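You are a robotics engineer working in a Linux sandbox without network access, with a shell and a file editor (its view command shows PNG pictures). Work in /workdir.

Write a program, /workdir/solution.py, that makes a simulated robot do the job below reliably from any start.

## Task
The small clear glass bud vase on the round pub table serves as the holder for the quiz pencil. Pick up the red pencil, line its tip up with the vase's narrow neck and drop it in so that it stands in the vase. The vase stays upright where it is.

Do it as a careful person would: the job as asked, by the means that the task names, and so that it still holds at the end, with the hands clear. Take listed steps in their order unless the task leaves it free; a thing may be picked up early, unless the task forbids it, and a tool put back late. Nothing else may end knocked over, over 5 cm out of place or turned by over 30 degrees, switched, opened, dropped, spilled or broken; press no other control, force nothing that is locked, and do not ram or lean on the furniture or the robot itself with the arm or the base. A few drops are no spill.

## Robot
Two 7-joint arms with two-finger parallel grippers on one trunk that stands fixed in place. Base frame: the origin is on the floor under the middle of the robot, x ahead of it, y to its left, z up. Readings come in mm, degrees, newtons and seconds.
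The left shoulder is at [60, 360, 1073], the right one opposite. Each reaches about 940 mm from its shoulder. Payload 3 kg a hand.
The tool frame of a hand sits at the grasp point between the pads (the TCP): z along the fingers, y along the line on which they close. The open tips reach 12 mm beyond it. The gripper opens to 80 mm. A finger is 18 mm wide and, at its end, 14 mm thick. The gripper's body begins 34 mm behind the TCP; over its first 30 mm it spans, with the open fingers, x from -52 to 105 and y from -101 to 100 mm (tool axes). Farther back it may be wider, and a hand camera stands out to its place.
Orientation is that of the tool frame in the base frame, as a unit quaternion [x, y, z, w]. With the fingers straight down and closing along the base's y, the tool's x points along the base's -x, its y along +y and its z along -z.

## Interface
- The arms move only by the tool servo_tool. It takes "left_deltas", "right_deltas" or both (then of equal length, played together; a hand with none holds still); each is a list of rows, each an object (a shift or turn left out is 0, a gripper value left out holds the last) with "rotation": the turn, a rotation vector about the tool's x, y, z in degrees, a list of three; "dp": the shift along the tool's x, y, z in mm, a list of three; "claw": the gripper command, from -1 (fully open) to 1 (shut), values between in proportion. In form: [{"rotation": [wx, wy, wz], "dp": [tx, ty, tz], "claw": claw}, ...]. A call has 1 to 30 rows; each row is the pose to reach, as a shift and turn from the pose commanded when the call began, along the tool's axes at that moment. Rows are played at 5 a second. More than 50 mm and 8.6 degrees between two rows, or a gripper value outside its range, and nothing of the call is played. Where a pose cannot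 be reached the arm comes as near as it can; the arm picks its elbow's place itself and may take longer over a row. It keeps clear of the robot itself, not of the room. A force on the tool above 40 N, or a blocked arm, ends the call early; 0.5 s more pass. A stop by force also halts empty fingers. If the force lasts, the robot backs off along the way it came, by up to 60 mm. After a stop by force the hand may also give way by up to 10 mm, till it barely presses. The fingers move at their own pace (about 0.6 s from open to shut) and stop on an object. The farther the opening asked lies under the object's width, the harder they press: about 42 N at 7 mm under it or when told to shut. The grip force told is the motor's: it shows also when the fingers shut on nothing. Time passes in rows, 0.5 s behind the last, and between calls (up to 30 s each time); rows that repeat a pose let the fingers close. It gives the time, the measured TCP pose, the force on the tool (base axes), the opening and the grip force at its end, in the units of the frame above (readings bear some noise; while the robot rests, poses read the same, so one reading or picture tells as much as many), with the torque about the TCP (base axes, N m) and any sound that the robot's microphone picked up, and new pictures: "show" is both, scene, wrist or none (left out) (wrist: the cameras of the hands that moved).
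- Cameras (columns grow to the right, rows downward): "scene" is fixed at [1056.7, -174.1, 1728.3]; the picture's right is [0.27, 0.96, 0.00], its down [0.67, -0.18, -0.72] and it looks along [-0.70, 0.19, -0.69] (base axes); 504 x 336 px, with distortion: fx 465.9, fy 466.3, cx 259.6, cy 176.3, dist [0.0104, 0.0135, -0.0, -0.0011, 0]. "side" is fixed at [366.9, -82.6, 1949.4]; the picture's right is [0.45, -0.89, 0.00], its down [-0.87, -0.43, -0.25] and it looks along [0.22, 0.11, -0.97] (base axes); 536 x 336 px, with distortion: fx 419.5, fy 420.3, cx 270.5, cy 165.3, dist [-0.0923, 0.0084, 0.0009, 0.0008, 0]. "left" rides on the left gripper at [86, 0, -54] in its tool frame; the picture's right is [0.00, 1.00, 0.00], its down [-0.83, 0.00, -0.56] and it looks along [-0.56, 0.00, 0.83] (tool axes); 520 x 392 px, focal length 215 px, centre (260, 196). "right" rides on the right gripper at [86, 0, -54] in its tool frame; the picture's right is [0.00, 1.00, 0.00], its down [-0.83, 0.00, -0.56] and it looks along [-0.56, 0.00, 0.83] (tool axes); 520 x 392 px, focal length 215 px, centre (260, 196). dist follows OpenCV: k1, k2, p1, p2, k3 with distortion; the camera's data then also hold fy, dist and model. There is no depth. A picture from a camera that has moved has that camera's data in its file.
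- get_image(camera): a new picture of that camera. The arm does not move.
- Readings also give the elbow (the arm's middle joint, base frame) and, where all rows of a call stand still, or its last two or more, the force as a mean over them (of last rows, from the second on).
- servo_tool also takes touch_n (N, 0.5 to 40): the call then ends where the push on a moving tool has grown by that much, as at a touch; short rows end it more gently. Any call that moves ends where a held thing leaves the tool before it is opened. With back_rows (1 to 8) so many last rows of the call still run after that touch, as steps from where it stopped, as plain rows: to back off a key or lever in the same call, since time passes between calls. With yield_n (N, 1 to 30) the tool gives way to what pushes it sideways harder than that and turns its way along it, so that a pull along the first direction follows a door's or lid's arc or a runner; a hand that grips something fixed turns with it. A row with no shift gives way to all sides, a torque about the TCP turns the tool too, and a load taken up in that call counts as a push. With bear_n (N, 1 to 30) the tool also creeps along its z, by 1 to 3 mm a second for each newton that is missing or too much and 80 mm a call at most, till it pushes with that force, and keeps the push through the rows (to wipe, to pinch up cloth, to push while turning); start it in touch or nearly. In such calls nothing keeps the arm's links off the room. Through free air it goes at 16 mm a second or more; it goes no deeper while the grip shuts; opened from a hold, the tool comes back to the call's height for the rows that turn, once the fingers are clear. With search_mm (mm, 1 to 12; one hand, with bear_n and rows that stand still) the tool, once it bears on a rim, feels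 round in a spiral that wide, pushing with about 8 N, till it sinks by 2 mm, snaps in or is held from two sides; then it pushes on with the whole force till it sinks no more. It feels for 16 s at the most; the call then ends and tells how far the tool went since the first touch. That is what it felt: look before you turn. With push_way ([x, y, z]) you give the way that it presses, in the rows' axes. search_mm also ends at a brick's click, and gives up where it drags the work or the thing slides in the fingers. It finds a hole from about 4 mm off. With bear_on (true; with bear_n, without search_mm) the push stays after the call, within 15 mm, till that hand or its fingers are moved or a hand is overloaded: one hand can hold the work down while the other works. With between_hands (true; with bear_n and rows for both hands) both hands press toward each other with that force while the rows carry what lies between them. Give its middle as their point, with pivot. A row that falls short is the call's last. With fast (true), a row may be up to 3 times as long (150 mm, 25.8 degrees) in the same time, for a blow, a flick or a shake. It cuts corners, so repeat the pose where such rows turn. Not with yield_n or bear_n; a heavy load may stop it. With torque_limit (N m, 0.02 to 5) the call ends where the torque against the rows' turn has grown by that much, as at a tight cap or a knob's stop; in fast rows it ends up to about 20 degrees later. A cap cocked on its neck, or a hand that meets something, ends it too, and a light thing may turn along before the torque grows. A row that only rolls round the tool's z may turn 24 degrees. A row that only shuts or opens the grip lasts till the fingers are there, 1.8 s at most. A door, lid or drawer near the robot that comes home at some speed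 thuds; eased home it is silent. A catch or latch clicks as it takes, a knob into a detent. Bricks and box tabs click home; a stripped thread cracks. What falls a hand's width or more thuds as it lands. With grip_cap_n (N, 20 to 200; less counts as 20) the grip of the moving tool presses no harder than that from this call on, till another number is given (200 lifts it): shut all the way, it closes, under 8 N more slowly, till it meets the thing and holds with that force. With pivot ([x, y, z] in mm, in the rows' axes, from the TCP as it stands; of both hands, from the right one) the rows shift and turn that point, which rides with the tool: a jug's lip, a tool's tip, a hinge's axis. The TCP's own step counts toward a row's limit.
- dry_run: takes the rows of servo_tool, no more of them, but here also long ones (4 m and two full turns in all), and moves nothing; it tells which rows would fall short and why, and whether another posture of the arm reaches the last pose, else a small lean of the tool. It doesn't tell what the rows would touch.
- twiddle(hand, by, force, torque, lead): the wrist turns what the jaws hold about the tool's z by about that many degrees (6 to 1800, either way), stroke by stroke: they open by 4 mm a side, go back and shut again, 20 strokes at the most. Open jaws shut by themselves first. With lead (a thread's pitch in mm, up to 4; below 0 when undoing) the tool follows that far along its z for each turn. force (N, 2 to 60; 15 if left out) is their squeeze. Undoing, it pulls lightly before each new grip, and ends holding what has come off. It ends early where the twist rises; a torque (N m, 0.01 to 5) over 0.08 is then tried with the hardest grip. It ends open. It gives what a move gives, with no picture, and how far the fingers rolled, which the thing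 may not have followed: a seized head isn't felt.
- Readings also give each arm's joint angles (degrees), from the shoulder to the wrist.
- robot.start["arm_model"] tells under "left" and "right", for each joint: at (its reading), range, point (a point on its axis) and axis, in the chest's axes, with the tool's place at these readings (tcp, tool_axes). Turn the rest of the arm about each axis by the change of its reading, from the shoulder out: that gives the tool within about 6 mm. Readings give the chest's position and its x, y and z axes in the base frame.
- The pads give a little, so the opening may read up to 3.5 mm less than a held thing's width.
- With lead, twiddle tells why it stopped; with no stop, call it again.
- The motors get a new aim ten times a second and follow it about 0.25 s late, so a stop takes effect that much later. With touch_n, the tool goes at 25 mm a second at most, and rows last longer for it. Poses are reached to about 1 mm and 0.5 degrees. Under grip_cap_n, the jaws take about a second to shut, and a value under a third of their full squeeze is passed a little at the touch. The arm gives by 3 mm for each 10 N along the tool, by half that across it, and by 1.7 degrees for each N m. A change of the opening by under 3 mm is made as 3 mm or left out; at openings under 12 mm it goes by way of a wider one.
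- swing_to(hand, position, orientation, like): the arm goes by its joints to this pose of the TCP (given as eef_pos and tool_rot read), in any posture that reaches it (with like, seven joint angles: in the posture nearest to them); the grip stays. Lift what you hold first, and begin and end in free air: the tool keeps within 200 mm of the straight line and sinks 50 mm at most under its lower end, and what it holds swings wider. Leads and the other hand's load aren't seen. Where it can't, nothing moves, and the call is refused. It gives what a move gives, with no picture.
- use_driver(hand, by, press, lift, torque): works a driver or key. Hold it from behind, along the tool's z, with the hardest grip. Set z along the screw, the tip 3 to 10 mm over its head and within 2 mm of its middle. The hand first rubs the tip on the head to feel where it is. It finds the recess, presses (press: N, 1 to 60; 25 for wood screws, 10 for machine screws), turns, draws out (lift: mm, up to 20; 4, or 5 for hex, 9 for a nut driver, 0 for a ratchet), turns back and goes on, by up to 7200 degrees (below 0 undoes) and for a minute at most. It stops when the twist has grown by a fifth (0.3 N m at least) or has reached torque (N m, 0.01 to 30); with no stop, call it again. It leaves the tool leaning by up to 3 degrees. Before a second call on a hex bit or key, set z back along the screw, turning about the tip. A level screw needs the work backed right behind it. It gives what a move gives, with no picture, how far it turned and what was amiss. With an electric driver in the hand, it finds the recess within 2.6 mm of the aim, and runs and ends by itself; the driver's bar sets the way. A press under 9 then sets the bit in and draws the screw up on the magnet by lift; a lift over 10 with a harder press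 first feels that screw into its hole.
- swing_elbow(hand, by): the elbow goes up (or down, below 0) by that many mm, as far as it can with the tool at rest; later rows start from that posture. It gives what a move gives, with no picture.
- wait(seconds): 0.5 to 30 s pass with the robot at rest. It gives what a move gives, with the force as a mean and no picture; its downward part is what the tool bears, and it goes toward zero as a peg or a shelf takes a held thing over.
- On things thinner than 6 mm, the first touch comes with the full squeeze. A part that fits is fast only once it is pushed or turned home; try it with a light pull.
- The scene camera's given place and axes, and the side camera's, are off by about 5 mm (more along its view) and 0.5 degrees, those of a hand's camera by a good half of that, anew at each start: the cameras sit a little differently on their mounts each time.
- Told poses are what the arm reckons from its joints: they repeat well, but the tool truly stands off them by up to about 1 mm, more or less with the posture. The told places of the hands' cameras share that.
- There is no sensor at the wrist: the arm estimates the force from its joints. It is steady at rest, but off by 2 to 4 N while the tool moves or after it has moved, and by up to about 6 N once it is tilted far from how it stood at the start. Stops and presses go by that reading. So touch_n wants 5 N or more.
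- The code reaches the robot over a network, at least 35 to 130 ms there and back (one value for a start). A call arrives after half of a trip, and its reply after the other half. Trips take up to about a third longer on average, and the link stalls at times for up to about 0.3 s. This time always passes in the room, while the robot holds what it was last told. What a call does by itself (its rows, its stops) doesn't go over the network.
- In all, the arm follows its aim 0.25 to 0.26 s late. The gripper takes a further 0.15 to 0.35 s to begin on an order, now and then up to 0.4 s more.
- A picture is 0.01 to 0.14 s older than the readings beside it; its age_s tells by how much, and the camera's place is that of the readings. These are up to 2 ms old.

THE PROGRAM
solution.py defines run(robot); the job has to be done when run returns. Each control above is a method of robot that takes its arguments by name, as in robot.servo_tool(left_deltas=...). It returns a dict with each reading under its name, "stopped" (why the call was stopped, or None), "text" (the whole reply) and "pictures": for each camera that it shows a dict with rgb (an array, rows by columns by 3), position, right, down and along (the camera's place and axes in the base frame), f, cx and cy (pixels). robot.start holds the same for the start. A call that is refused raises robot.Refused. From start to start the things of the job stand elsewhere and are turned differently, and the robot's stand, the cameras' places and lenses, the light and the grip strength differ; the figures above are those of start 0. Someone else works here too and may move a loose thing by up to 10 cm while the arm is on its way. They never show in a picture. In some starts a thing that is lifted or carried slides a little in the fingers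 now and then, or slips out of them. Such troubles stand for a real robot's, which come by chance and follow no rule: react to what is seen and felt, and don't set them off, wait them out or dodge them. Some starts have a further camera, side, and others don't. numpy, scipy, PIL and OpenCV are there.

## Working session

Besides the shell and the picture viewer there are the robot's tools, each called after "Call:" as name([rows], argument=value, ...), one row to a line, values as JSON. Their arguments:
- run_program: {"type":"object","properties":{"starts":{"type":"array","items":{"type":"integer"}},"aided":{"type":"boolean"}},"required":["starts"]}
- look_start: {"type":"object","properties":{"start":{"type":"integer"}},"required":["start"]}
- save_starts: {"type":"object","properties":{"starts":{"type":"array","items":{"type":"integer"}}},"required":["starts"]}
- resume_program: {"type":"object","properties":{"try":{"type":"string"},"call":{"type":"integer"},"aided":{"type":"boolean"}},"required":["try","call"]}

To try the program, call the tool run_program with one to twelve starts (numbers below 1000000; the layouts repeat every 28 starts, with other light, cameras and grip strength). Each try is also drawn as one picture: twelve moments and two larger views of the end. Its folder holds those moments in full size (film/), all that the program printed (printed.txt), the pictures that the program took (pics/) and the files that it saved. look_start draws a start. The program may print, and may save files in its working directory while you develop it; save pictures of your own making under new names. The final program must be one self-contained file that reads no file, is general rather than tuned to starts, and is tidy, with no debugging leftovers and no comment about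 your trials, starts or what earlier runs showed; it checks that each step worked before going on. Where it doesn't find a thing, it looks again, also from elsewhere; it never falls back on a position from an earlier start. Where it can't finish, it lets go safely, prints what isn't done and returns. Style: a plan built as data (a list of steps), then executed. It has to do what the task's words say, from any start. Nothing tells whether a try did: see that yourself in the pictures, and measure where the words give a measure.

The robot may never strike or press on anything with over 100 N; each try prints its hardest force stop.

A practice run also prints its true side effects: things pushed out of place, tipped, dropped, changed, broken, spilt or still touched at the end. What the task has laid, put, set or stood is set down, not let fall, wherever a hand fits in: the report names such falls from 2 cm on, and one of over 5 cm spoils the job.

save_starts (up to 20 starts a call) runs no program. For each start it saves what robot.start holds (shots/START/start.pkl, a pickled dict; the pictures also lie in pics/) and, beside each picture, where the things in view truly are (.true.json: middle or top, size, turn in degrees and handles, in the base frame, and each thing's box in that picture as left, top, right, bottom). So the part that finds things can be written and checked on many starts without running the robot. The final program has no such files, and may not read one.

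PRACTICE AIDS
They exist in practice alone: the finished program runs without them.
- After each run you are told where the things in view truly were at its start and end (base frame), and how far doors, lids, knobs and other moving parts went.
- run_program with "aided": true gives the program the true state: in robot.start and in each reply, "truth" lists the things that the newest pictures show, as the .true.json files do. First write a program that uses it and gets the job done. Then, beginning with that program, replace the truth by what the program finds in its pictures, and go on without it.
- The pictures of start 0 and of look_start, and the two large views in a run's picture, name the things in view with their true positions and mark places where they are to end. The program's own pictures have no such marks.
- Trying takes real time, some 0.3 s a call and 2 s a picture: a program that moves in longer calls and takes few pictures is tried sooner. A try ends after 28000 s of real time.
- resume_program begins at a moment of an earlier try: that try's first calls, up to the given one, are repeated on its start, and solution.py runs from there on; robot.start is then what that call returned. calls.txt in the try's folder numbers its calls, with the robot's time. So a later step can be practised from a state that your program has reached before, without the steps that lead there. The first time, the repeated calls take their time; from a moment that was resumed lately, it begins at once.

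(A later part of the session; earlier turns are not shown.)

Call:
run_program(starts=[1,2,3,4,5,6], aided=true)

```text
start 1: the program ran to its end; ended at 195 s after 120 calls; force stops 0; side effects: none; picture: runs/008_start1/film.png
truly, at the start (base frame, mm): pencil middle [584.0, -49.0, 1070.0], turned 162.0 degrees; bud vase top [782.0, 76.0, 1078.0], turned -97.0 degrees; bud vase middle [782.0, 76.0, 1141.0], turned -97.0 degrees; marker middle [792.0, -198.0, 1075.0], turned -135.0 degrees
truly, at the end (base frame, mm): pencil middle [782.0, 77.0, 1164.0], turned -58.0 degrees; bud vase top [782.0, 76.0, 1078.0], turned -97.0 degrees
not in the fingers.
      lip match 0.26
      lip match 0.27
[ 33 t=51 cpu 3] find_things right table 1066.3 lip [ 780.2   77.  1215.7] pencil [ 581.8  -50.9 1070.1]
[ 33 t=51 cpu 1] make_reachable right table 1066.3 lip [ 780.2   77.  1215.7] pencil [ 581.8  -50.9 1070.1]
      lip match 0.26
[ 49 t=78 cpu 1] pick_up right table 1066.3 lip [ 780.2   77.  1215.7] pencil [ 582.4  -52.2 1070.1]
[ 55 t=91 cpu 1] carry right table 1066.3 lip [ 780.2   77.  1215.7] pencil [ 582.4  -52.2 1070.1]
   REFUSED 58 swing_to it found no way there; nothing moved {'hand': '', 'position': array([ 780.2,  196.3, 1314.4]), 'like': array([-4.4, 35.5,  2.2, 53.7, 72.9, 92.8, 90.1]), 'orientation': array([ 0.6, -0.6,  0.4,  0.4])}
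      lip match 0.30
      lip match 0.25
   measure 60 [41.2 11.9] held (array([-66.2,   3.4,  28.9]), array([-0.978, -0.011,  0.207]))  true p-v [  6.  16. 117.] tilt 102 est [  6.6  18.  108.5]
   REFUSED 69 swing_to it found no way there; nothing moved {'hand': '', 'position': array([ 692.3,  250. , 1389.2]), 'like': array([ -7. ,  20.5,  -0.9,  59.3,  61. , 102.4,  28.2]), 'orientation': array([-0.2,  0.9, -0.5, -0.1])}
      lip match 0.30
      lip match 0.24
   measure 76 [4.6 0.1] held (array([-66.4,  -0.9,  30.4]), array([-0.978, -0.011,  0.207]))  true p-v [  2.   3. 120.] tilt 91 est [  2.7   3.9 111.1]
      lip match 0.24
      lip match 0.26
   measure 84 [0.5 0.5] held (array([-66.9,  -0.4,  30.1]), array([-0.976, -0.009,  0.216]))  true p-v [ -1.  -1. 121.] tilt 91 est [ -0.5   0.1 111.7]
[ 84 t=138 cpu 1] line_up right table 1066.3 lip [ 783.2   74.4 1217.1] pencil [ 582.4  -52.2 1070.1]
      lip match 0.26
      lip match 0.22
   measure 93 [0.8 0.4] held (array([-67.5,  -0.2,  30.3]), array([-0.978, -0.011,  0.207]))  true p-v [ 0. -1. 86.] tilt 90 est [ 0.   0.5 77.8]
      lip match 0.21
      lip match 0.14
   measure 102 False held (array([-68.5,   0.1,  30.2]), array([-0.978, -0.035,  0.205]))  true p-v [ 0. -1. 34.] tilt 91 est [-0.1 -0.5 25.3]
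[105 t=168 cpu 0] lower right table 1066.3 lip [ 783.9   74.3 1215.3] pencil [ 582.4  -52.2 1070.1]
[107 t=173 cpu 0] let_go right table 1066.3 lip [ 783.9   74.3 1215.3] pencil [ 582.4  -52.2 1070.1]
      lip match 0.23
      lip match 0.19
[113 t=182 cpu 0] check_result right table 1066.3 lip [ 783.9   74.3 1215.3] pencil [ 582.4  -52.2 1070.1]
[120 t=195 cpu 0] clear_hands right table 1066.3 lip [ 783.9   74.3 1215.3] pencil [ 582.4  -52.2 1070.1]
The pencil stands in the vase.

start 2: the program ran to its end; ended at 212 s after 154 calls; force stops 0; side effects: pencil was dragged, not carried; picture: runs/008_start2/film.png
truly, at the start (base frame, mm): pencil middle [696.0, -64.0, 1070.0], turned -59.0 degrees; bud vase top [547.0, -6.0, 1078.0], turned 63.0 degrees; bud vase middle [547.0, -6.0, 1141.0], turned 63.0 degrees
truly, at the end (base frame, mm): pencil middle [667.0, -156.0, 1070.0], turned -59.0 degrees; bud vase top [547.0, -6.0, 1078.0], turned 63.0 degrees; bud vase middle [547.0, -6.0, 1141.0], turned 63.0 degrees; marker middle [865.0, -266.0, 1074.0], turned -135.0 degrees
ht table 1062.6 lip [ 547.2   -8.7 1216. ] pencil [ 671.  -159.3 1066.4]
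      lip match 0.18
[ 35 t=52 cpu 1] pick_up right table 1062.6 lip [ 547.2   -8.7 1216. ] pencil [ 678.5 -171.1 1066.4]
Could not pick up the pencil: the pencil is no longer where it lay.
      lip match 0.21
      lip match 0.37
[ 49 t=71 cpu 3] find_things right table 1062.6 lip [ 547.5   -8.4 1215.3] pencil [ 671.1 -159.3 1066.4]
[ 49 t=71 cpu 1] make_reachable right table 1062.6 lip [ 547.5   -8.4 1215.3] pencil [ 671.1 -159.3 1066.4]
      lip match 0.18
[ 59 t=85 cpu 1] pick_up right table 1062.6 lip [ 547.5   -8.4 1215.3] pencil [ 679.  -170.9 1066.4]
Could not pick up the pencil: the pencil is no longer where it lay.
      lip match 0.19
      lip match 0.41
[ 73 t=103 cpu 3] find_things right table 1062.6 lip [ 547.7   -7.1 1214. ] pencil [ 671.4 -159.1 1066.4]
[ 73 t=103 cpu 1] make_reachable right table 1062.6 lip [ 547.7   -7.1 1214. ] pencil [ 671.4 -159.1 1066.4]
      lip match 0.24
[ 83 t=117 cpu 1] pick_up right table 1062.6 lip [ 547.7   -7.1 1214. ] pencil [ 677.9 -171.5 1066.4]
Could not pick up the pencil: the pencil is no longer where it lay.
      lip match 0.20
      lip match 0.39
[ 97 t=135 cpu 2] find_things right table 1062.6 lip [ 547.6   -6.6 1214. ] pencil [ 671.5 -159.1 1066.4]
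[ 97 t=135 cpu 1] make_reachable right table 1062.6 lip [ 547.6   -6.6 1214. ] pencil [ 671.5 -159.1 1066.4]
      lip match 0.24
[106 t=148 cpu 1] pick_up right table 1062.6 lip [ 547.6   -6.6 1214. ] pencil [ 678.8 -171.1 1066.4]
Could not pick up the pencil: the pencil is no longer where it lay.
      lip match 0.19
      lip match 0.41
[120 t=167 cpu 3] find_things right table 1062.6 lip [ 547.5   -6.5 1213.6] pencil [ 671.4 -159.3 1066.4]
[120 t=167 cpu 1] make_reachable right table 1062.6 lip [ 547.5   -6.5 1213.6] pencil [ 671.4 -159.3 1066.4]
      lip match 0.21
[130 t=181 cpu 1] pick_up right table 1062.6 lip [ 547.5   -6.5 1213.6] pencil [ 679.1 -171.  1066.4]
Could not pick up the pencil: the pencil is no longer where it lay.
      lip match 0.21
      lip match 0.40
[144 t=198 cpu 3] find_things right table 1062.6 lip [ 548.1   -7.  1214.4] pencil [ 671.3 -158.9 1066.4]
[144 t=198 cpu 1] make_reachable right table 1062.6 lip [ 548.1   -7.  1214.4] pencil [ 671.3 -158.9 1066.4]
      lip match 0.22
[154 t=212 cpu 1] pick_up right table 1062.6 lip [ 548.1   -7.  1214.4] pencil [ 678.7 -170.8 1066.4]
Could not pick up the pencil: the pencil is no longer where it lay.

start 3: the program ran to its end; ended at 123 s after 83 calls; force stops 0; side effects: none; picture: runs/008_start3/film.png
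truly, at the start (base frame, mm): pencil middle [539.0, 47.0, 1070.0], turned 87.0 degrees; bud vase top [718.0, -52.0, 1078.0], turned -32.0 degrees; bud vase middle [718.0, -52.0, 1141.0], turned -32.0 degrees; marker middle [792.0, -269.0, 1075.0], turned -135.0 degrees
truly, at the end (base frame, mm): pencil middle [718.0, -52.0, 1164.0], turned 124.0 degrees; bud vase top [718.0, -52.0, 1078.0], turned -32.0 degrees
pencil [ 538.6   47.3 1067.7]
      lip match 0.25
   PENCIL 11 19.3 [539.0, 47.0, 1070.0] -> [602.0, 75.0, 1070.0] 81.0 46
   PENCIL 12 19.3 [602.0, 75.0, 1070.0] -> [611.0, 79.0, 1070.0] 81.0 76
[ 12 t=19 cpu 1] pick_up right table 1063.9 lip [ 719.   -49.1 1212.9] pencil [ 538.6   47.3 1067.7]
Could not pick up the pencil: the pencil is no longer where it lay.
   PENCIL 13 20.6 [611.0, 79.0, 1070.0] -> [631.0, 87.0, 1070.0] 81.0 126
      lip match 0.31
      lip match 0.23
[ 26 t=38 cpu 3] find_things right table 1063.9 lip [ 718.6  -50.3 1213.7] pencil [ 629.2   87.1 1067.7]
[ 26 t=38 cpu 1] make_reachable right table 1063.9 lip [ 718.6  -50.3 1213.7] pencil [ 629.2   87.1 1067.7]
      lip match 0.33
[ 42 t=64 cpu 1] pick_up right table 1065.7 lip [ 718.6  -50.3 1213.7] pencil [ 630.2   91.  1067.7]
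   REFUSED 50 swing_to it found no way there; nothing moved {'hand': '', 'position': array([ 718.6,  -60.6, 1387.1]), 'like': array([  6.5,  20.5,   3.6,  78.7, 102.3,  82.2,  78.9]), 'orientation': array([ 0.4,  0.4,  0.5, -0.5])}
[ 51 t=82 cpu 1] carry right table 1065.7 lip [ 718.6  -50.3 1213.7] pencil [ 630.2   91.  1067.7]
      lip match 0.27
      lip match 0.28
   measure 55 [2.3 0.2] held (array([-66.4,   4.6,  -6.9]), array([-0.978, -0.   , -0.208]))  true p-v [  1.   1. 114.] tilt 90 est [  1.7   1.  104.1]
      lip match 0.31
      lip match 0.24
   measure 60 [1.3 0.8] held (array([-67.4,   5. ,  -7.3]), array([-0.976,  0.016, -0.217]))  true p-v [ -1.   1. 122.] tilt 90 est [  0.    0.8 111.5]
[ 60 t=91 cpu 0] line_up right table 1065.7 lip [ 722.3  -55.4 1215.3] pencil [ 630.2   91.  1067.7]
      lip match 0.24
      lip match 0.26
   measure 65 [2.2 1.4] held (array([-66.8,   4.4,  -6.4]), array([-0.978, -0.   , -0.208]))  true p-v [ 0. -1. 87.] tilt 89 est [-0.4 -0.2 76.4]
      lip match 0.26
      lip match 0.27
   measure 71 [0.7 0.7] held (array([-72.6,   4.5,  -8.3]), array([-0.978,  0.014, -0.21 ]))  true p-v [ 0.  0. 37.] tilt 90 est [-0.5 -0.5 20.9]
[ 74 t=107 cpu 0] lower right table 1065.7 lip [ 722.7  -54.7 1215.4] pencil [ 630.2   91.  1067.7]
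[ 76 t=111 cpu 0] let_go right table 1065.7 lip [ 722.7  -54.7 1215.4] pencil [ 630.2   91.  1067.7]
      lip match 0.18
      lip match 0.23
[ 79 t=113 cpu 0] check_result right table 1065.7 lip [ 722.7  -54.7 1215.4] pencil [ 630.2   91.  1067.7]
[ 83 t=123 cpu 0] clear_hands right table 1065.7 lip [ 722.7  -54.7 1215.4] pencil [ 630.2   91.  1067.7]
The pencil stands in the vase.

start 4: the program ran to its end; ended at 303 s after 247 calls; force stops 0; side effects: none; picture: runs/008_start4/film.png
truly, at the start (base frame, mm): pencil middle [644.0, -47.0, 1070.0], turned -101.0 degrees; bud vase top [816.0, -6.0, 1078.0], turned 71.0 degrees
truly, at the end (base frame, mm): pencil middle [817.0, -6.0, 1165.0], turned -167.0 degrees; bud vase top [816.0, -6.0, 1078.0], turned 71.0 degrees
ble 1066.3 lip [ 813.8   -8.1 1216.5] pencil [ 639.4  -55.1 1069.3]
Could not lower it into the vase: the pencil met something on its way down.
      lip match 0.21
      lip match 0.13
      lip match 0.27
      lip match 0.21
[ 65 t=96 cpu 1] carry left table 1066.3 lip [ 812.7   -8.  1217.3] pencil [ 639.4  -55.1 1069.3]
      lip match 0.24
      lip match 0.29
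   measure 69 [4.3 2.2] held (array([-65.6,   2. ,   7.1]), array([-0.999, -0.019, -0.031]))  true p-v [ -2.   0. 124.] tilt 90 est [ -1.9   0.3 112.6]
      lip match 0.28
      lip match 0.21
   measure 74 [1.3 0.4] held (array([-65.5,   1.7,   7.8]), array([-0.999, -0.015, -0.04 ]))  true p-v [ -1.   0. 123.] tilt 91 est [  0.7   0.7 110.8]
[ 74 t=104 cpu 0] line_up left table 1066.3 lip [ 813.4   -8.6 1217.4] pencil [ 639.4  -55.1 1069.3]
      lip match 0.21
      lip match 0.18
   measure 79 [2.9 1.3] held (array([-66.1,   2.1,   6.7]), array([-1.   , -0.022, -0.021]))  true p-v [-1. -2. 88.] tilt 92 est [ 0.  -1.3 76. ]
      lip match 0.19
      lip match 0.08
   measure 85 False held (array([-69.7,   1.5,   6.9]), array([-0.999, -0.009, -0.033]))  true p-v [-1. -1. 36.] tilt 90 est [ 0.7 -0.6 22.3]
[ 88 t=120 cpu 0] lower left table 1066.3 lip [ 812.9   -7.6 1216.5] pencil [ 639.4  -55.1 1069.3]
[ 90 t=124 cpu 0] let_go left table 1066.3 lip [ 812.9   -7.6 1216.5] pencil [ 639.4  -55.1 1069.3]
      lip match 0.12
      lip match 0.13
[ 93 t=126 cpu 0] check_result left table 1066.3 lip [ 812.9   -7.6 1216.5] pencil [ 639.4  -55.1 1069.3]
Could not check that it stands in the vase: the pencil is not seen standing in the vase.
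      lip match 0.12
      lip match 0.13
[129 t=167 cpu 2] find_things left table 1066.3 lip [ 812.9   -7.6 1216.5] pencil False
Could not find the pencil and the vase: the pencil was not found on the table.
[159 t=200 cpu 2] find_things left table 1066.3 lip [ 812.9   -7.6 1216.5] pencil False
Could not find the pencil and the vase: the pencil was not found on the table.
[188 t=235 cpu 2] find_things left table 1066.3 lip [ 812.9   -7.6 1216.5] pencil False
Could not find the pencil and the vase: the pencil was not found on the table.
[218 t=270 cpu 3] find_things left table 1066.3 lip [ 812.9   -7.6 1216.5] pencil False
Could not find the pencil and the vase: the pencil was not found on the table.
[247 t=303 cpu 3] find_things left table 1066.3 lip [ 812.9   -7.6 1216.5] pencil False
Could not find the pencil and the vase: the pencil was not found on the table.

start 5: the program ran to its end; ended at 119 s after 77 calls; force stops 0; side effects: none; picture: runs/008_start5/film.png
truly, at the start (base frame, mm): pencil middle [662.0, 185.0, 1070.0], turned 123.0 degrees; bud vase top [635.0, 84.0, 1078.0], turned 69.0 degrees; bud vase middle [635.0, 84.0, 1141.0], turned 69.0 degrees; marker middle [757.0, -304.0, 1075.0], turned -135.0 degrees
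truly, at the end (base frame, mm): pencil middle [636.0, 83.0, 1164.0], turned 175.0 degrees; bud vase top [635.0, 84.0, 1078.0], turned 69.0 degrees
      lip match 0.28
      lip match 0.30
[  5 t=9 cpu 4] find_things None table 1068.9 lip [ 636.3   84.  1217.9] pencil [ 661.   187.2 1072.7]
      lip match 0.26
[ 26 t=48 cpu 4] make_reachable left table 1065.1 lip [ 636.3   84.  1217.9] pencil [ 620.7 -119.7 1071.9]
      lip match 0.28
[ 40 t=73 cpu 1] pick_up right table 1062.5 lip [ 636.3   84.  1217.9] pencil [ 617.6 -121.  1072. ]
[ 44 t=83 cpu 1] carry right table 1062.5 lip [ 636.3   84.  1217.9] pencil [ 617.6 -121.  1072. ]
      lip match 0.34
      lip match 0.31
   measure 48 [12.2  4. ] held (array([-70. ,   1.3,  13.6]), array([-0.998, -0.016,  0.069]))  true p-v [  1.   4. 116.] tilt 93 est [  2.    4.8 107.6]
      lip match 0.33
      lip match 0.31
   measure 52 [1.4 0.1] held (array([-70.6,   1.2,  11.7]), array([-0.998, -0.016,  0.069]))  true p-v [ -2.   0. 121.] tilt 89 est [ -0.7  -1.1 112.7]
[ 52 t=89 cpu 0] line_up right table 1062.5 lip [ 636.1   82.9 1215.3] pencil [ 617.6 -121.  1072. ]
      lip match 0.27
      lip match 0.27
   measure 58 [0.1 1.4] held (array([-74.4,   1.1,  12.9]), array([-0.999, -0.002,  0.051]))  true p-v [-1.  1. 84.] tilt 89 est [-1.2  1.2 73.5]
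      lip match 0.29
      lip match 0.31
   measure 64 [0.7 1.3] held (array([-78. ,   0.1,  12.9]), array([-0.997,  0.004,  0.072]))  true p-v [ 0.  0. 37.] tilt 90 est [-0.4  0.1 21.4]
[ 67 t=105 cpu 0] lower right table 1062.5 lip [ 636.4   83.1 1215.7] pencil [ 617.6 -121.  1072. ]
[ 69 t=110 cpu 0] let_go right table 1062.5 lip [ 636.4   83.1 1215.7] pencil [ 617.6 -121.  1072. ]
      lip match 0.25
      lip match 0.28
[ 73 t=112 cpu 0] check_result right table 1062.5 lip [ 636.4   83.1 1215.7] pencil [ 617.6 -121.  1072. ]
[ 77 t=120 cpu 0] clear_hands right table 1062.5 lip [ 636.4   83.1 1215.7] pencil [ 617.6 -121.  1072. ]
The pencil stands in the vase.

start 6: the program ran to its end; ended at 203 s after 133 calls; force stops 3, the hardest at 50 N; side effects: none; picture: runs/008_start6/film.png
truly, at the start (base frame, mm): pencil middle [823.0, 43.0, 1070.0], turned 121.0 degrees; bud vase top [858.0, -112.0, 1078.0], turned -64.0 degrees; marker middle [827.0, -304.0, 1075.0], turned -135.0 degrees; bud vase middle [858.0, -112.0, 1141.0], turned -64.0 degrees
truly, at the end (base frame, mm): pencil middle [858.0, -114.0, 1164.0], turned -49.0 degrees; bud vase top [858.0, -112.0, 1078.0], turned -64.0 degrees

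      lip match 0.29
      lip match 0.24
[ 80 t=129 cpu 3] find_things right table 1066.1 lip [ 866.8 -113.1 1213.8] pencil [ 683.4   94.5 1069.9]
[ 80 t=129 cpu 1] make_reachable right table 1066.1 lip [ 866.8 -113.1 1213.8] pencil [ 683.4   94.5 1069.9]
   PENCIL 89 142.3 [684.0, 90.0, 1070.0] -> [687.0, 88.0, 1070.0] 53.0 23
[ 91 t=146 cpu 1] pick_up right table 1066.3 lip [ 866.8 -113.1 1213.8] pencil [ 687.4   87.  1069.9]
   REFUSED 93 swing_to it found no way there; nothing moved {'hand': '', 'position': array([ 708.8,   45.7, 1327.3]), 'like': array([17. , 26.2,  9.9, 60.6, 40.8, 66.5, 38. ]), 'orientation': array([ 0.2,  0.9,  0.4, -0. ])}
[ 95 t=156 cpu 1] carry right table 1066.3 lip [ 866.8 -113.1 1213.8] pencil [ 687.4   87.  1069.9]
   REFUSED 96 swing_to it found no way there; nothing moved {'hand': '', 'position': array([ 759.6,   -4. , 1348.9]), 'like': array([16.1, 27. ,  6.1, 60. , 47.7, 57.9, 50.2]), 'orientation': array([-0.3,  0.8, -0.5, -0. ])}
      lip match 0.36
      lip match 0.24
   measure 100 [9.  0.2] held (array([-73.3,   0.1,   6.6]), array([-1., -0., -0.]))  true p-v [  9.  -1. 110.] tilt 90 est [  8.6  -0.1 101.4]
      lip match 0.26
      lip match 0.31
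   measure 105 [1.6 0.7] held (array([-72.4,  -1.8,   6.9]), array([-1.   ,  0.011, -0.007]))  true p-v [  0.  -1. 121.] tilt 90 est [ -1.6   1.  113.6]
      lip match 0.33
      lip match 0.25
   measure 109 [0.3 0.5] held (array([-72.9,  -0.5,   6.3]), array([-1., -0.,  0.]))  true p-v [  1.  -2. 119.] tilt 90 est [  0.6  -1.1 111.2]
[109 t=170 cpu 0] line_up right table 1066.3 lip [ 857.1 -114.2 1214.9] pencil [ 687.4   87.  1069.9]
      lip match 0.17
      lip match 0.27
   measure 115 [0.6 0. ] held (array([-73.4,   0.5,   6.5]), array([-1., -0.,  0.]))  true p-v [ 1. -1. 84.] tilt 90 est [ 0.4 -0.4 75.6]
      lip match 0.27
      lip match 0.18
   measure 121 [0.9 0. ] held (array([-75.5,   0.2,   6.2]), array([-1., -0.,  0.]))  true p-v [ 1. -1. 34.] tilt 90 est [-0.2  0.9 23.9]
[124 t=188 cpu 0] lower right table 1066.3 lip [ 857.6 -115.1 1214.4] pencil [ 687.4   87.  1069.9]
[126 t=193 cpu 0] let_go right table 1066.3 lip [ 857.6 -115.1 1214.4] pencil [ 687.4   87.  1069.9]
      lip match 0.15
      lip match 0.27
[130 t=196 cpu 0] check_result right table 1066.3 lip [ 857.6 -115.1 1214.4] pencil [ 687.4   87.  1069.9]
[133 t=203 cpu 0] clear_hands right table 1066.3 lip [ 857.6 -115.1 1214.4] pencil [ 687.4   87.  1069.9]
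The pencil stands in the vase.
```

```bash
cd /workdir; ls dev runs; wc -l dev/*.py; cat dev/build.sh dev/rep.sh
```

```text
dev:
a.png
b.png
base.py
build.sh
c.png
cam.py
dbg.py
kin.py
maps.pkl
p_arm.py
p_head.py
p_job.py
p_pencil.py
p_vase.py
rep.sh
sheet.py
sol.py
t1.py
t2.py
t3.py
t4.py
t5.py
vase.py

runs:
003_start0
004_start0
005_start0
005_start1
006_start0
007_start1
008_start1
008_start2
008_start3
008_start4
008_start5
008_start6
    30 dev/base.py
    15 dev/cam.py
    67 dev/dbg.py
    33 dev/kin.py
   252 dev/p_arm.py
   159 dev/p_head.py
   400 dev/p_job.py
   148 dev/p_pencil.py
    64 dev/p_vase.py
     7 dev/sheet.py
  1023 dev/sol.py
    20 dev/t1.py
    12 dev/t2.py
    11 dev/t3.py
    12 dev/t4.py
    15 dev/t5.py
    38 dev/vase.py
  2306 total
#!/bin/bash
# build.sh [dbg]  -> /workdir/solution.py
cd /workdir/dev
cat p_head.py p_pencil.py p_vase.py p_arm.py p_job.py > sol.py
cp sol.py ../solution.py
for x in "$@"; do cat $x.py >> ../solution.py; done
#!/bin/bash
# rep.sh runprefix : compact report
for d in $(ls -d /workdir/runs/$1_* | sort -V); do echo "== $d"; grep -v "lip match\|make_reach\|let_go\|clear_hands\|check_result\| carry " $d/printed.txt | cut -c1-${2:-200}; done
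```

```bash
cd /workdir; cat dev/p_head.py dev/p_pencil.py
```

```text
"""Stand the red pencil, tip down, in the glass bud vase.

One hand takes the pencil by its eraser end, turns it upright and lowers it through
the neck. The other hand's camera watches tip and lip from two sides, so the errors
of the camera's mount cancel out of the offset between them.
Lengths are in mm and angles in degrees, in the robot's base frame.
"""
import itertools
from collections import namedtuple

import cv2
import numpy as np
from scipy.spatial.transform import Rotation

UP = np.array([0.0, 0.0, 1.0])
HANDS = ("left", "right")
OTHER = {"left": "right", "right": "left"}
SIDE = {"left": 1.0, "right": -1.0}

# The pencil, in mm from its middle toward its tip.
ERASER_END, RED_FROM, RED_TO, TIP_END = -86.0, -64.0, 68.0, 86.0
PENCIL_RADIUS = 3.8

# The vase: (height, outer radius) of its wall, its lip and its inner floor.
VASE_WALL = np.array([(2, 22.5), (10, 27), (20, 30.5), (30, 31.8), (40, 31), (50, 27.5), (60, 21.5),
                      (70, 14), (80, 9.3), (90, 8.3), (120, 8.3), (130, 8.8), (140, 10.3), (150, 12)])
LIP_HEIGHT, LIP_RADIUS, VASE_FLOOR = 149.0, 11.0, 12.0

# The hand, in its tool frame: its camera, and balls (x, y, z, radius) that cover it.
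CAMERA_PLACE = np.array([86.0, 0.0, -54.0])
CAMERA_AXES = np.array([[0, 1, 0], [-0.8275, 0, -0.5615], [-0.5615, 0, 0.8275]])
HAND_BALLS = np.array([(0, y, -62, 31) for y in (-76, -38, 0, 38, 76)]
                      + [(-36, 0, -54, 25), (86, 0, -54, 26), (50, 0, -70, 20), (0, -60, -125, 45),
                         (0, 60, -125, 45), (0, 0, -130, 52), (0, 0, -180, 56), (0, 0, -225, 56)], float)
FINGER_REACH, FINGER_HALF_WIDTH = 12.5, 9.0
FULL_OPENING, PICK_OPENING = 80.0, 30.0

GRIP_AT = -64.0         # where the fingers take the pencil for the vase
APPROACH = 30.0         # height of the last look before the fingers go down to the table
HOVER = 26.0            # height of the tip over the lip while it is lined up
LAST_DROP = 7.0         # what is left for the pencil to fall when the fingers open
GRID_STEP = 3.0
ATTEMPTS = 7

Pencil = namedtuple("Pencil", "middle toward_tip")
Pose = namedtuple("Pose", "position axes")
Visit = namedtuple("Visit", "hand grip_at held poses joints")  # a way from above down to the table


class Setback(Exception):
    """A step did not work out; the job is taken up again from a fresh look."""


# ---------------------------------------------------------------- geometry

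def unit(v):
    v = np.asarray(v, float)
    return v / np.linalg.norm(v, axis=-1, keepdims=True)


def level(azimuth):
    a = np.radians(azimuth)
    return np.stack([np.cos(a), np.sin(a), np.zeros_like(a)], -1)


def turn(axis, degrees):
    return Rotation.from_rotvec(unit(axis) * degrees, degrees=True).as_matrix()


def angle(a, b):
    return np.degrees(np.arccos(np.clip(np.sum(unit(a) * unit(b), -1), -1, 1)))


def point_on(pencil, along):
    return pencil.middle + np.multiply.outer(along, pencil.toward_tip)


def meet(origins, directions, weights=None):
    """The point nearest to all rays, and the widest miss."""
    across = np.array([np.eye(3) - np.outer(d, d) for d in unit(directions)])
    pulls = np.einsum("nij,nj->ni", across, origins)
    point = np.linalg.lstsq(np.average(across, 0, weights), np.average(pulls, 0, weights), rcond=None)[0]
    return point, np.linalg.norm(across @ point - pulls, axis=1).max()


def blend(start, end, share):
    """The pose that lies this share of the way from one pose to another; also for arrays of poses."""
    twist = Rotation.from_matrix(end.axes @ np.swapaxes(start.axes, -1, -2)).as_rotvec()
    return Pose(start.position + share * (end.position - start.position),
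                Rotation.from_rotvec(share * twist).as_matrix() @ start.axes)


def raised(pose, height):
    return Pose(pose.position + UP * height, pose.axes)


def in_hand(pose, pencil):
    return Pencil((pencil.middle - pose.position) @ pose.axes, pencil.toward_tip @ pose.axes)


def in_room(pose, held):
    return Pencil(pose.position + pose.axes @ held.middle, pose.axes @ held.toward_tip)


def holding(held, pencil, jaws):
    """The tool's poses that put a held pencil at a place, with the jaws closing along these directions."""
    def triad(toward_tip, jaws):
        normal = unit(np.cross(toward_tip, jaws))
        return np.stack(np.broadcast_arrays(toward_tip, np.cross(normal, toward_tip), normal), -1)

    axes = triad(pencil.toward_tip, jaws) @ triad(held.toward_tip, np.array([0.0, 1.0, 0.0])).T
    return Pose(pencil.middle - axes @ held.middle, axes)


# ---------------------------------------------------------------- pictures

class View:
    """A picture, its camera, and the maps that the finders read from it."""

    def __init__(self, picture, on_hand):
        self.rgb = picture["rgb"].astype(np.float32)
        self.eye = np.array(picture["position"], float)
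        self.axes = np.array([picture["right"], picture["down"], picture["along"]], float)
        self.focal = np.array([picture["f"], picture.get("fy", picture["f"])])
        self.centre = np.array([picture["cx"], picture["cy"]])
        self.dist = np.array(picture.get("dist", np.zeros(5)), float)
        self.on_hand = on_hand
        self.slack = 5.0 if on_hand else 10.0
        r, g, b = cv2.GaussianBlur(self.rgb, (0, 0), 0.7).transpose(2, 0, 1)
        self.red = (r - g - 0.7 * np.maximum(g - b, 0)) / (r + 15)
        self.yellow = (g - b) / (g + 15)

    def project(self, points):
        local = (points - self.eye) @ self.axes.T
        depth = np.maximum(local[..., 2], 1e-3)
        x, y = np.clip(local[..., 0] / depth, -1.5, 1.5), np.clip(local[..., 1] / depth, -1.5, 1.5)
        k1, k2, p1, p2, k3 = self.dist
        r2 = x * x + y * y
        gain = 1 + r2 * (k1 + r2 * (k2 + r2 * k3))
        bent = np.stack([x * gain + 2 * p1 * x * y + p2 * (r2 + 2 * x * x),
                         y * gain + 2 * p2 * x * y + p1 * (r2 + 2 * y * y)], -1)
        return self.centre + self.focal * bent

    def ray(self, pixel):
        flat = ((pixel - self.centre) / self.focal).reshape(1, 1, 2)
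        return unit(np.append(cv2.undistortPoints(flat, np.eye(3), self.dist), 1) @ self.axes)

    def shows(self, points):
        """Whether the points lie in the picture, clear of the gripper's body."""
        size = np.array(self.rgb.shape[1::-1]) * (1, 0.85 if self.on_hand else 1)
        at = self.project(points)
        return np.all((at > 4) & (at < size - 4), -1)

    def sample(self, image, points):
        """The image's values at points of the room; 0 outside the picture."""
        at = self.project(points).astype(np.float32)
        values = cv2.remap(image, at.reshape(-1, at.shape[-2], 2), None, cv2.INTER_LINEAR)
        return values.reshape(at.shape[:-1] + image.shape[2:])


# ---------------------------------------------------------------- finding the pencil

def red_strokes(view):
    """The end rays of each long, thin, red patch of the picture."""
    relief = cv2.morphologyEx(view.red, cv2.MORPH_TOPHAT, np.ones((19, 19), np.uint8))
    mask = ((relief > 0.17) & (view.red > 0.2)).astype(np.uint8)
    _, labels, stats, _ = cv2.connectedComponentsWithStats(mask)
    strokes = []
    for label in np.flatnonzero(stats[1:, cv2.CC_STAT_AREA] > 30) + 1:
        pixels = np.argwhere(labels == label)[:, ::-1].astype(float)
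        middle = pixels.mean(0)
        _, spread, directions = np.linalg.svd(pixels - middle, full_matrices=False)
        along = (pixels - middle) @ directions[0]
        if spread[0] > 5 * spread[1] and np.ptp(along) > 18:
            strokes.append([view.ray(middle + end * directions[0]) for end in (along.min(), along.max())])
    return strokes


def redness(view, points, across):
    """How much redder the picture is along lines of points than on both sides of them."""
    red = [view.sample(view.red, points + across * offset) for offset in (0, -10, 10)]
    return np.clip(red[0] - np.maximum(red[1], red[2]), 0, 0.4).mean(-1)


def fit_shaft(view, guess, across, along, slack, lean):
    """Shift and lean a guess sideways till it lies on the picture's red line."""
    shifts = np.arange(-slack, slack + 0.1, 0.5)
    slopes = np.radians(np.arange(-lean, lean + 0.1, 0.5))
    offsets = shifts[:, None, None] + slopes[:, None] * (along - along.mean())
    points = point_on(guess, along) + offsets[..., None] * across
    fit = sum(weight * view.sample(view.red, points + across * offset).mean(-1)
              for offset, weight in ((-8, -1.5), (-2.5, 1), (0, 1), (2.5, 1), (8, -1.5)))
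    i, j = np.unravel_index(np.argmax(fit), fit.shape)
    return Pencil(guess.middle + (shifts[i] - slopes[j] * along.mean()) * across,
                  unit(guess.toward_tip + slopes[j] * across))


def fit_ends(view, line, slack, ends):
    """Slide a pencil along itself till its red paint ends where the picture's does."""
    shifts = np.arange(-slack, slack + 0.1, 0.5)[:, None]
    reach = np.linspace(0.5, 8, 8)
    step = sum(view.sample(view.red, point_on(line, shifts + end - np.sign(end) * reach)).mean(1)
               - view.sample(view.red, point_on(line, shifts + end + np.sign(end) * reach)).mean(1)
               for end in ends)
    return Pencil(point_on(line, shifts[np.argmax(step), 0]), line.toward_tip), step.max() / len(ends)


def tip_vote(view, pencil):
    """Above 0 where yellow wood and pink eraser lie at the ends that the pencil's direction says."""
    def mean(image, start, stop):
        return view.sample(image, point_on(pencil, np.linspace(start, stop, 6))[None]).mean()

    wood = mean(view.yellow, RED_TO + 3, RED_TO + 9) - mean(view.yellow, RED_FROM - 9, RED_FROM - 3)
    pink = mean(view.red, RED_FROM - 19, RED_FROM - 15) - mean(view.red, RED_TO + 15, RED_TO + 19)
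    return wood + pink


def lying_guesses(views, table):
    """Level lines of the shaft's length on which red strokes of two pictures agree."""
    strokes = [(view, ends) for view in views for ends in red_strokes(view)]
    guesses = []
    for (a, ends_a), (b, ends_b) in itertools.combinations(strokes, 2):
        for paired in (ends_b, ends_b[::-1]) if np.linalg.norm(a.eye - b.eye) > 100 else ():
            (p, miss_p), (q, miss_q) = [meet([a.eye, b.eye], rays) for rays in zip(ends_a, paired)]
            height = (p[2] + q[2]) / 2 if table is None else table + PENCIL_RADIUS
            if (max(miss_p, miss_q) < 10 and 110 < np.linalg.norm(q - p) < 170
                    and max(abs(p[2] - height), abs(q[2] - height)) < 20 and height < min(a.eye[2], b.eye[2])):
                p[2] = q[2] = height
                if all(np.linalg.norm((p + q) / 2 - known.middle) > 10 for known in guesses):
                    guesses.append(Pencil((p + q) / 2, unit(q - p)))
    return guesses


def find_pencil(views, table):
    """The lying pencil that the pictures agree on best, or None. The table's height may be unknown."""
    along = np.arange(RED_FROM, RED_TO, 3.0)
    best, best_score = None, 0.45
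    for guess in lying_guesses(views, table):
        across = np.cross(UP, guess.toward_tip)
        seen, score, vote = [], 0.0, 0.0
        for view in views:
            line = fit_shaft(view, guess, across, along, 16, 4)
            line, ends = fit_ends(view, line, 24, (RED_FROM, RED_TO))
            red = redness(view, point_on(line, along), across)
            if red > 0.15:
                score += red
                vote += np.clip(tip_vote(view, line), -0.3, 0.3)
                seen.append((view, line, np.clip(ends, 0.02, 0.3) / view.slack ** 2))
        if score > best_score and abs(vote) > 0.15:
            centres = [point_on(line, (RED_FROM + RED_TO) / 2) - view.eye for view, line, _ in seen]
            weights = [weight for _, _, weight in seen]
            centre, _ = meet([view.eye for view, _, _ in seen], centres, weights)
            if table is not None:
                centre[2] = table + PENCIL_RADIUS
            toward_tip = np.sign(vote) * unit(np.average([line.toward_tip for _, line, _ in seen], 0, weights))
            best, best_score = Pencil(centre - toward_tip * (RED_FROM + RED_TO) / 2, toward_tip), score
    return best


def recheck_pencil(view, pencil, grip_at):
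    """The lying pencil as a hand just above it sees it, or None if it is not there."""
    across = np.cross(UP, pencil.toward_tip)
    along = np.arange(RED_FROM + 2, RED_TO - 2, 2.0)
    along = along[view.shows(point_on(pencil, along))]
    if len(along) < 12:
        return None
    line = fit_shaft(view, pencil, across, along, 12, 5)
    if redness(view, point_on(line, along), across) < 0.15:
        return None
    line, step = fit_ends(view, line, 14, (RED_FROM if grip_at < 0 else RED_TO,))
    return line if step > 0.15 else None


def find_held(views, guess, pivot, axis):
    """The pencil in the fingers, from pictures of two sides; it may have swivelled in the grip."""
    along = np.arange(-10, RED_TO - 2, 2.0)

    def sideways(view, line):
        return unit(np.cross(line.toward_tip, line.middle - view.eye))

    def match(view, line):
        across = sideways(view, line)
        return redness(view, point_on(line, along) + np.arange(-8, 8.1, 2)[:, None, None] * across, across).max()

    swivels = [Pencil(pivot + turn(axis, a) @ (guess.middle - pivot), turn(axis, a) @ guess.toward_tip)
               for a in sorted(np.arange(-100, 100.1, 2), key=abs)]
    line = max(swivels, key=lambda line: sum(np.sqrt(match(view, line)) for view in views))
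    for slack, lean in ((10, 5), (3, 1.5)):
        fits = [fit_shaft(view, line, sideways(view, line), along, slack, lean) for view in views]
        if min(redness(v, point_on(fit, along), sideways(v, fit)) for v, fit in zip(views, fits)) < 0.08:
            return None
        fits = [fit_ends(view, fit, 22, (RED_TO,))[0] for view, fit in zip(views, fits)]
        toward_tip = unit(np.cross(*[sideways(view, fit) for view, fit in zip(views, fits)]))
        toward_tip *= np.sign(toward_tip @ line.toward_tip)
        end, miss = meet([v.eye for v in views], [point_on(fit, RED_TO) - v.eye for v, fit in zip(views, fits)])
        line = Pencil(end - RED_TO * toward_tip, toward_tip)
    return line if miss < 5 else None


def shows_standing(view, lip):
    """Whether the picture shows the pencil down in the vase's neck."""
    guess = Pencil(lip + UP * (VASE_FLOOR + TIP_END - LIP_HEIGHT), -UP)
    across = unit(np.cross(UP, lip - view.eye))
    along = np.arange(RED_FROM, 20, 2.0)
    line = fit_shaft(view, guess, across, along, 10, 8)
    return redness(view, point_on(line, along), across) > 0.12
```

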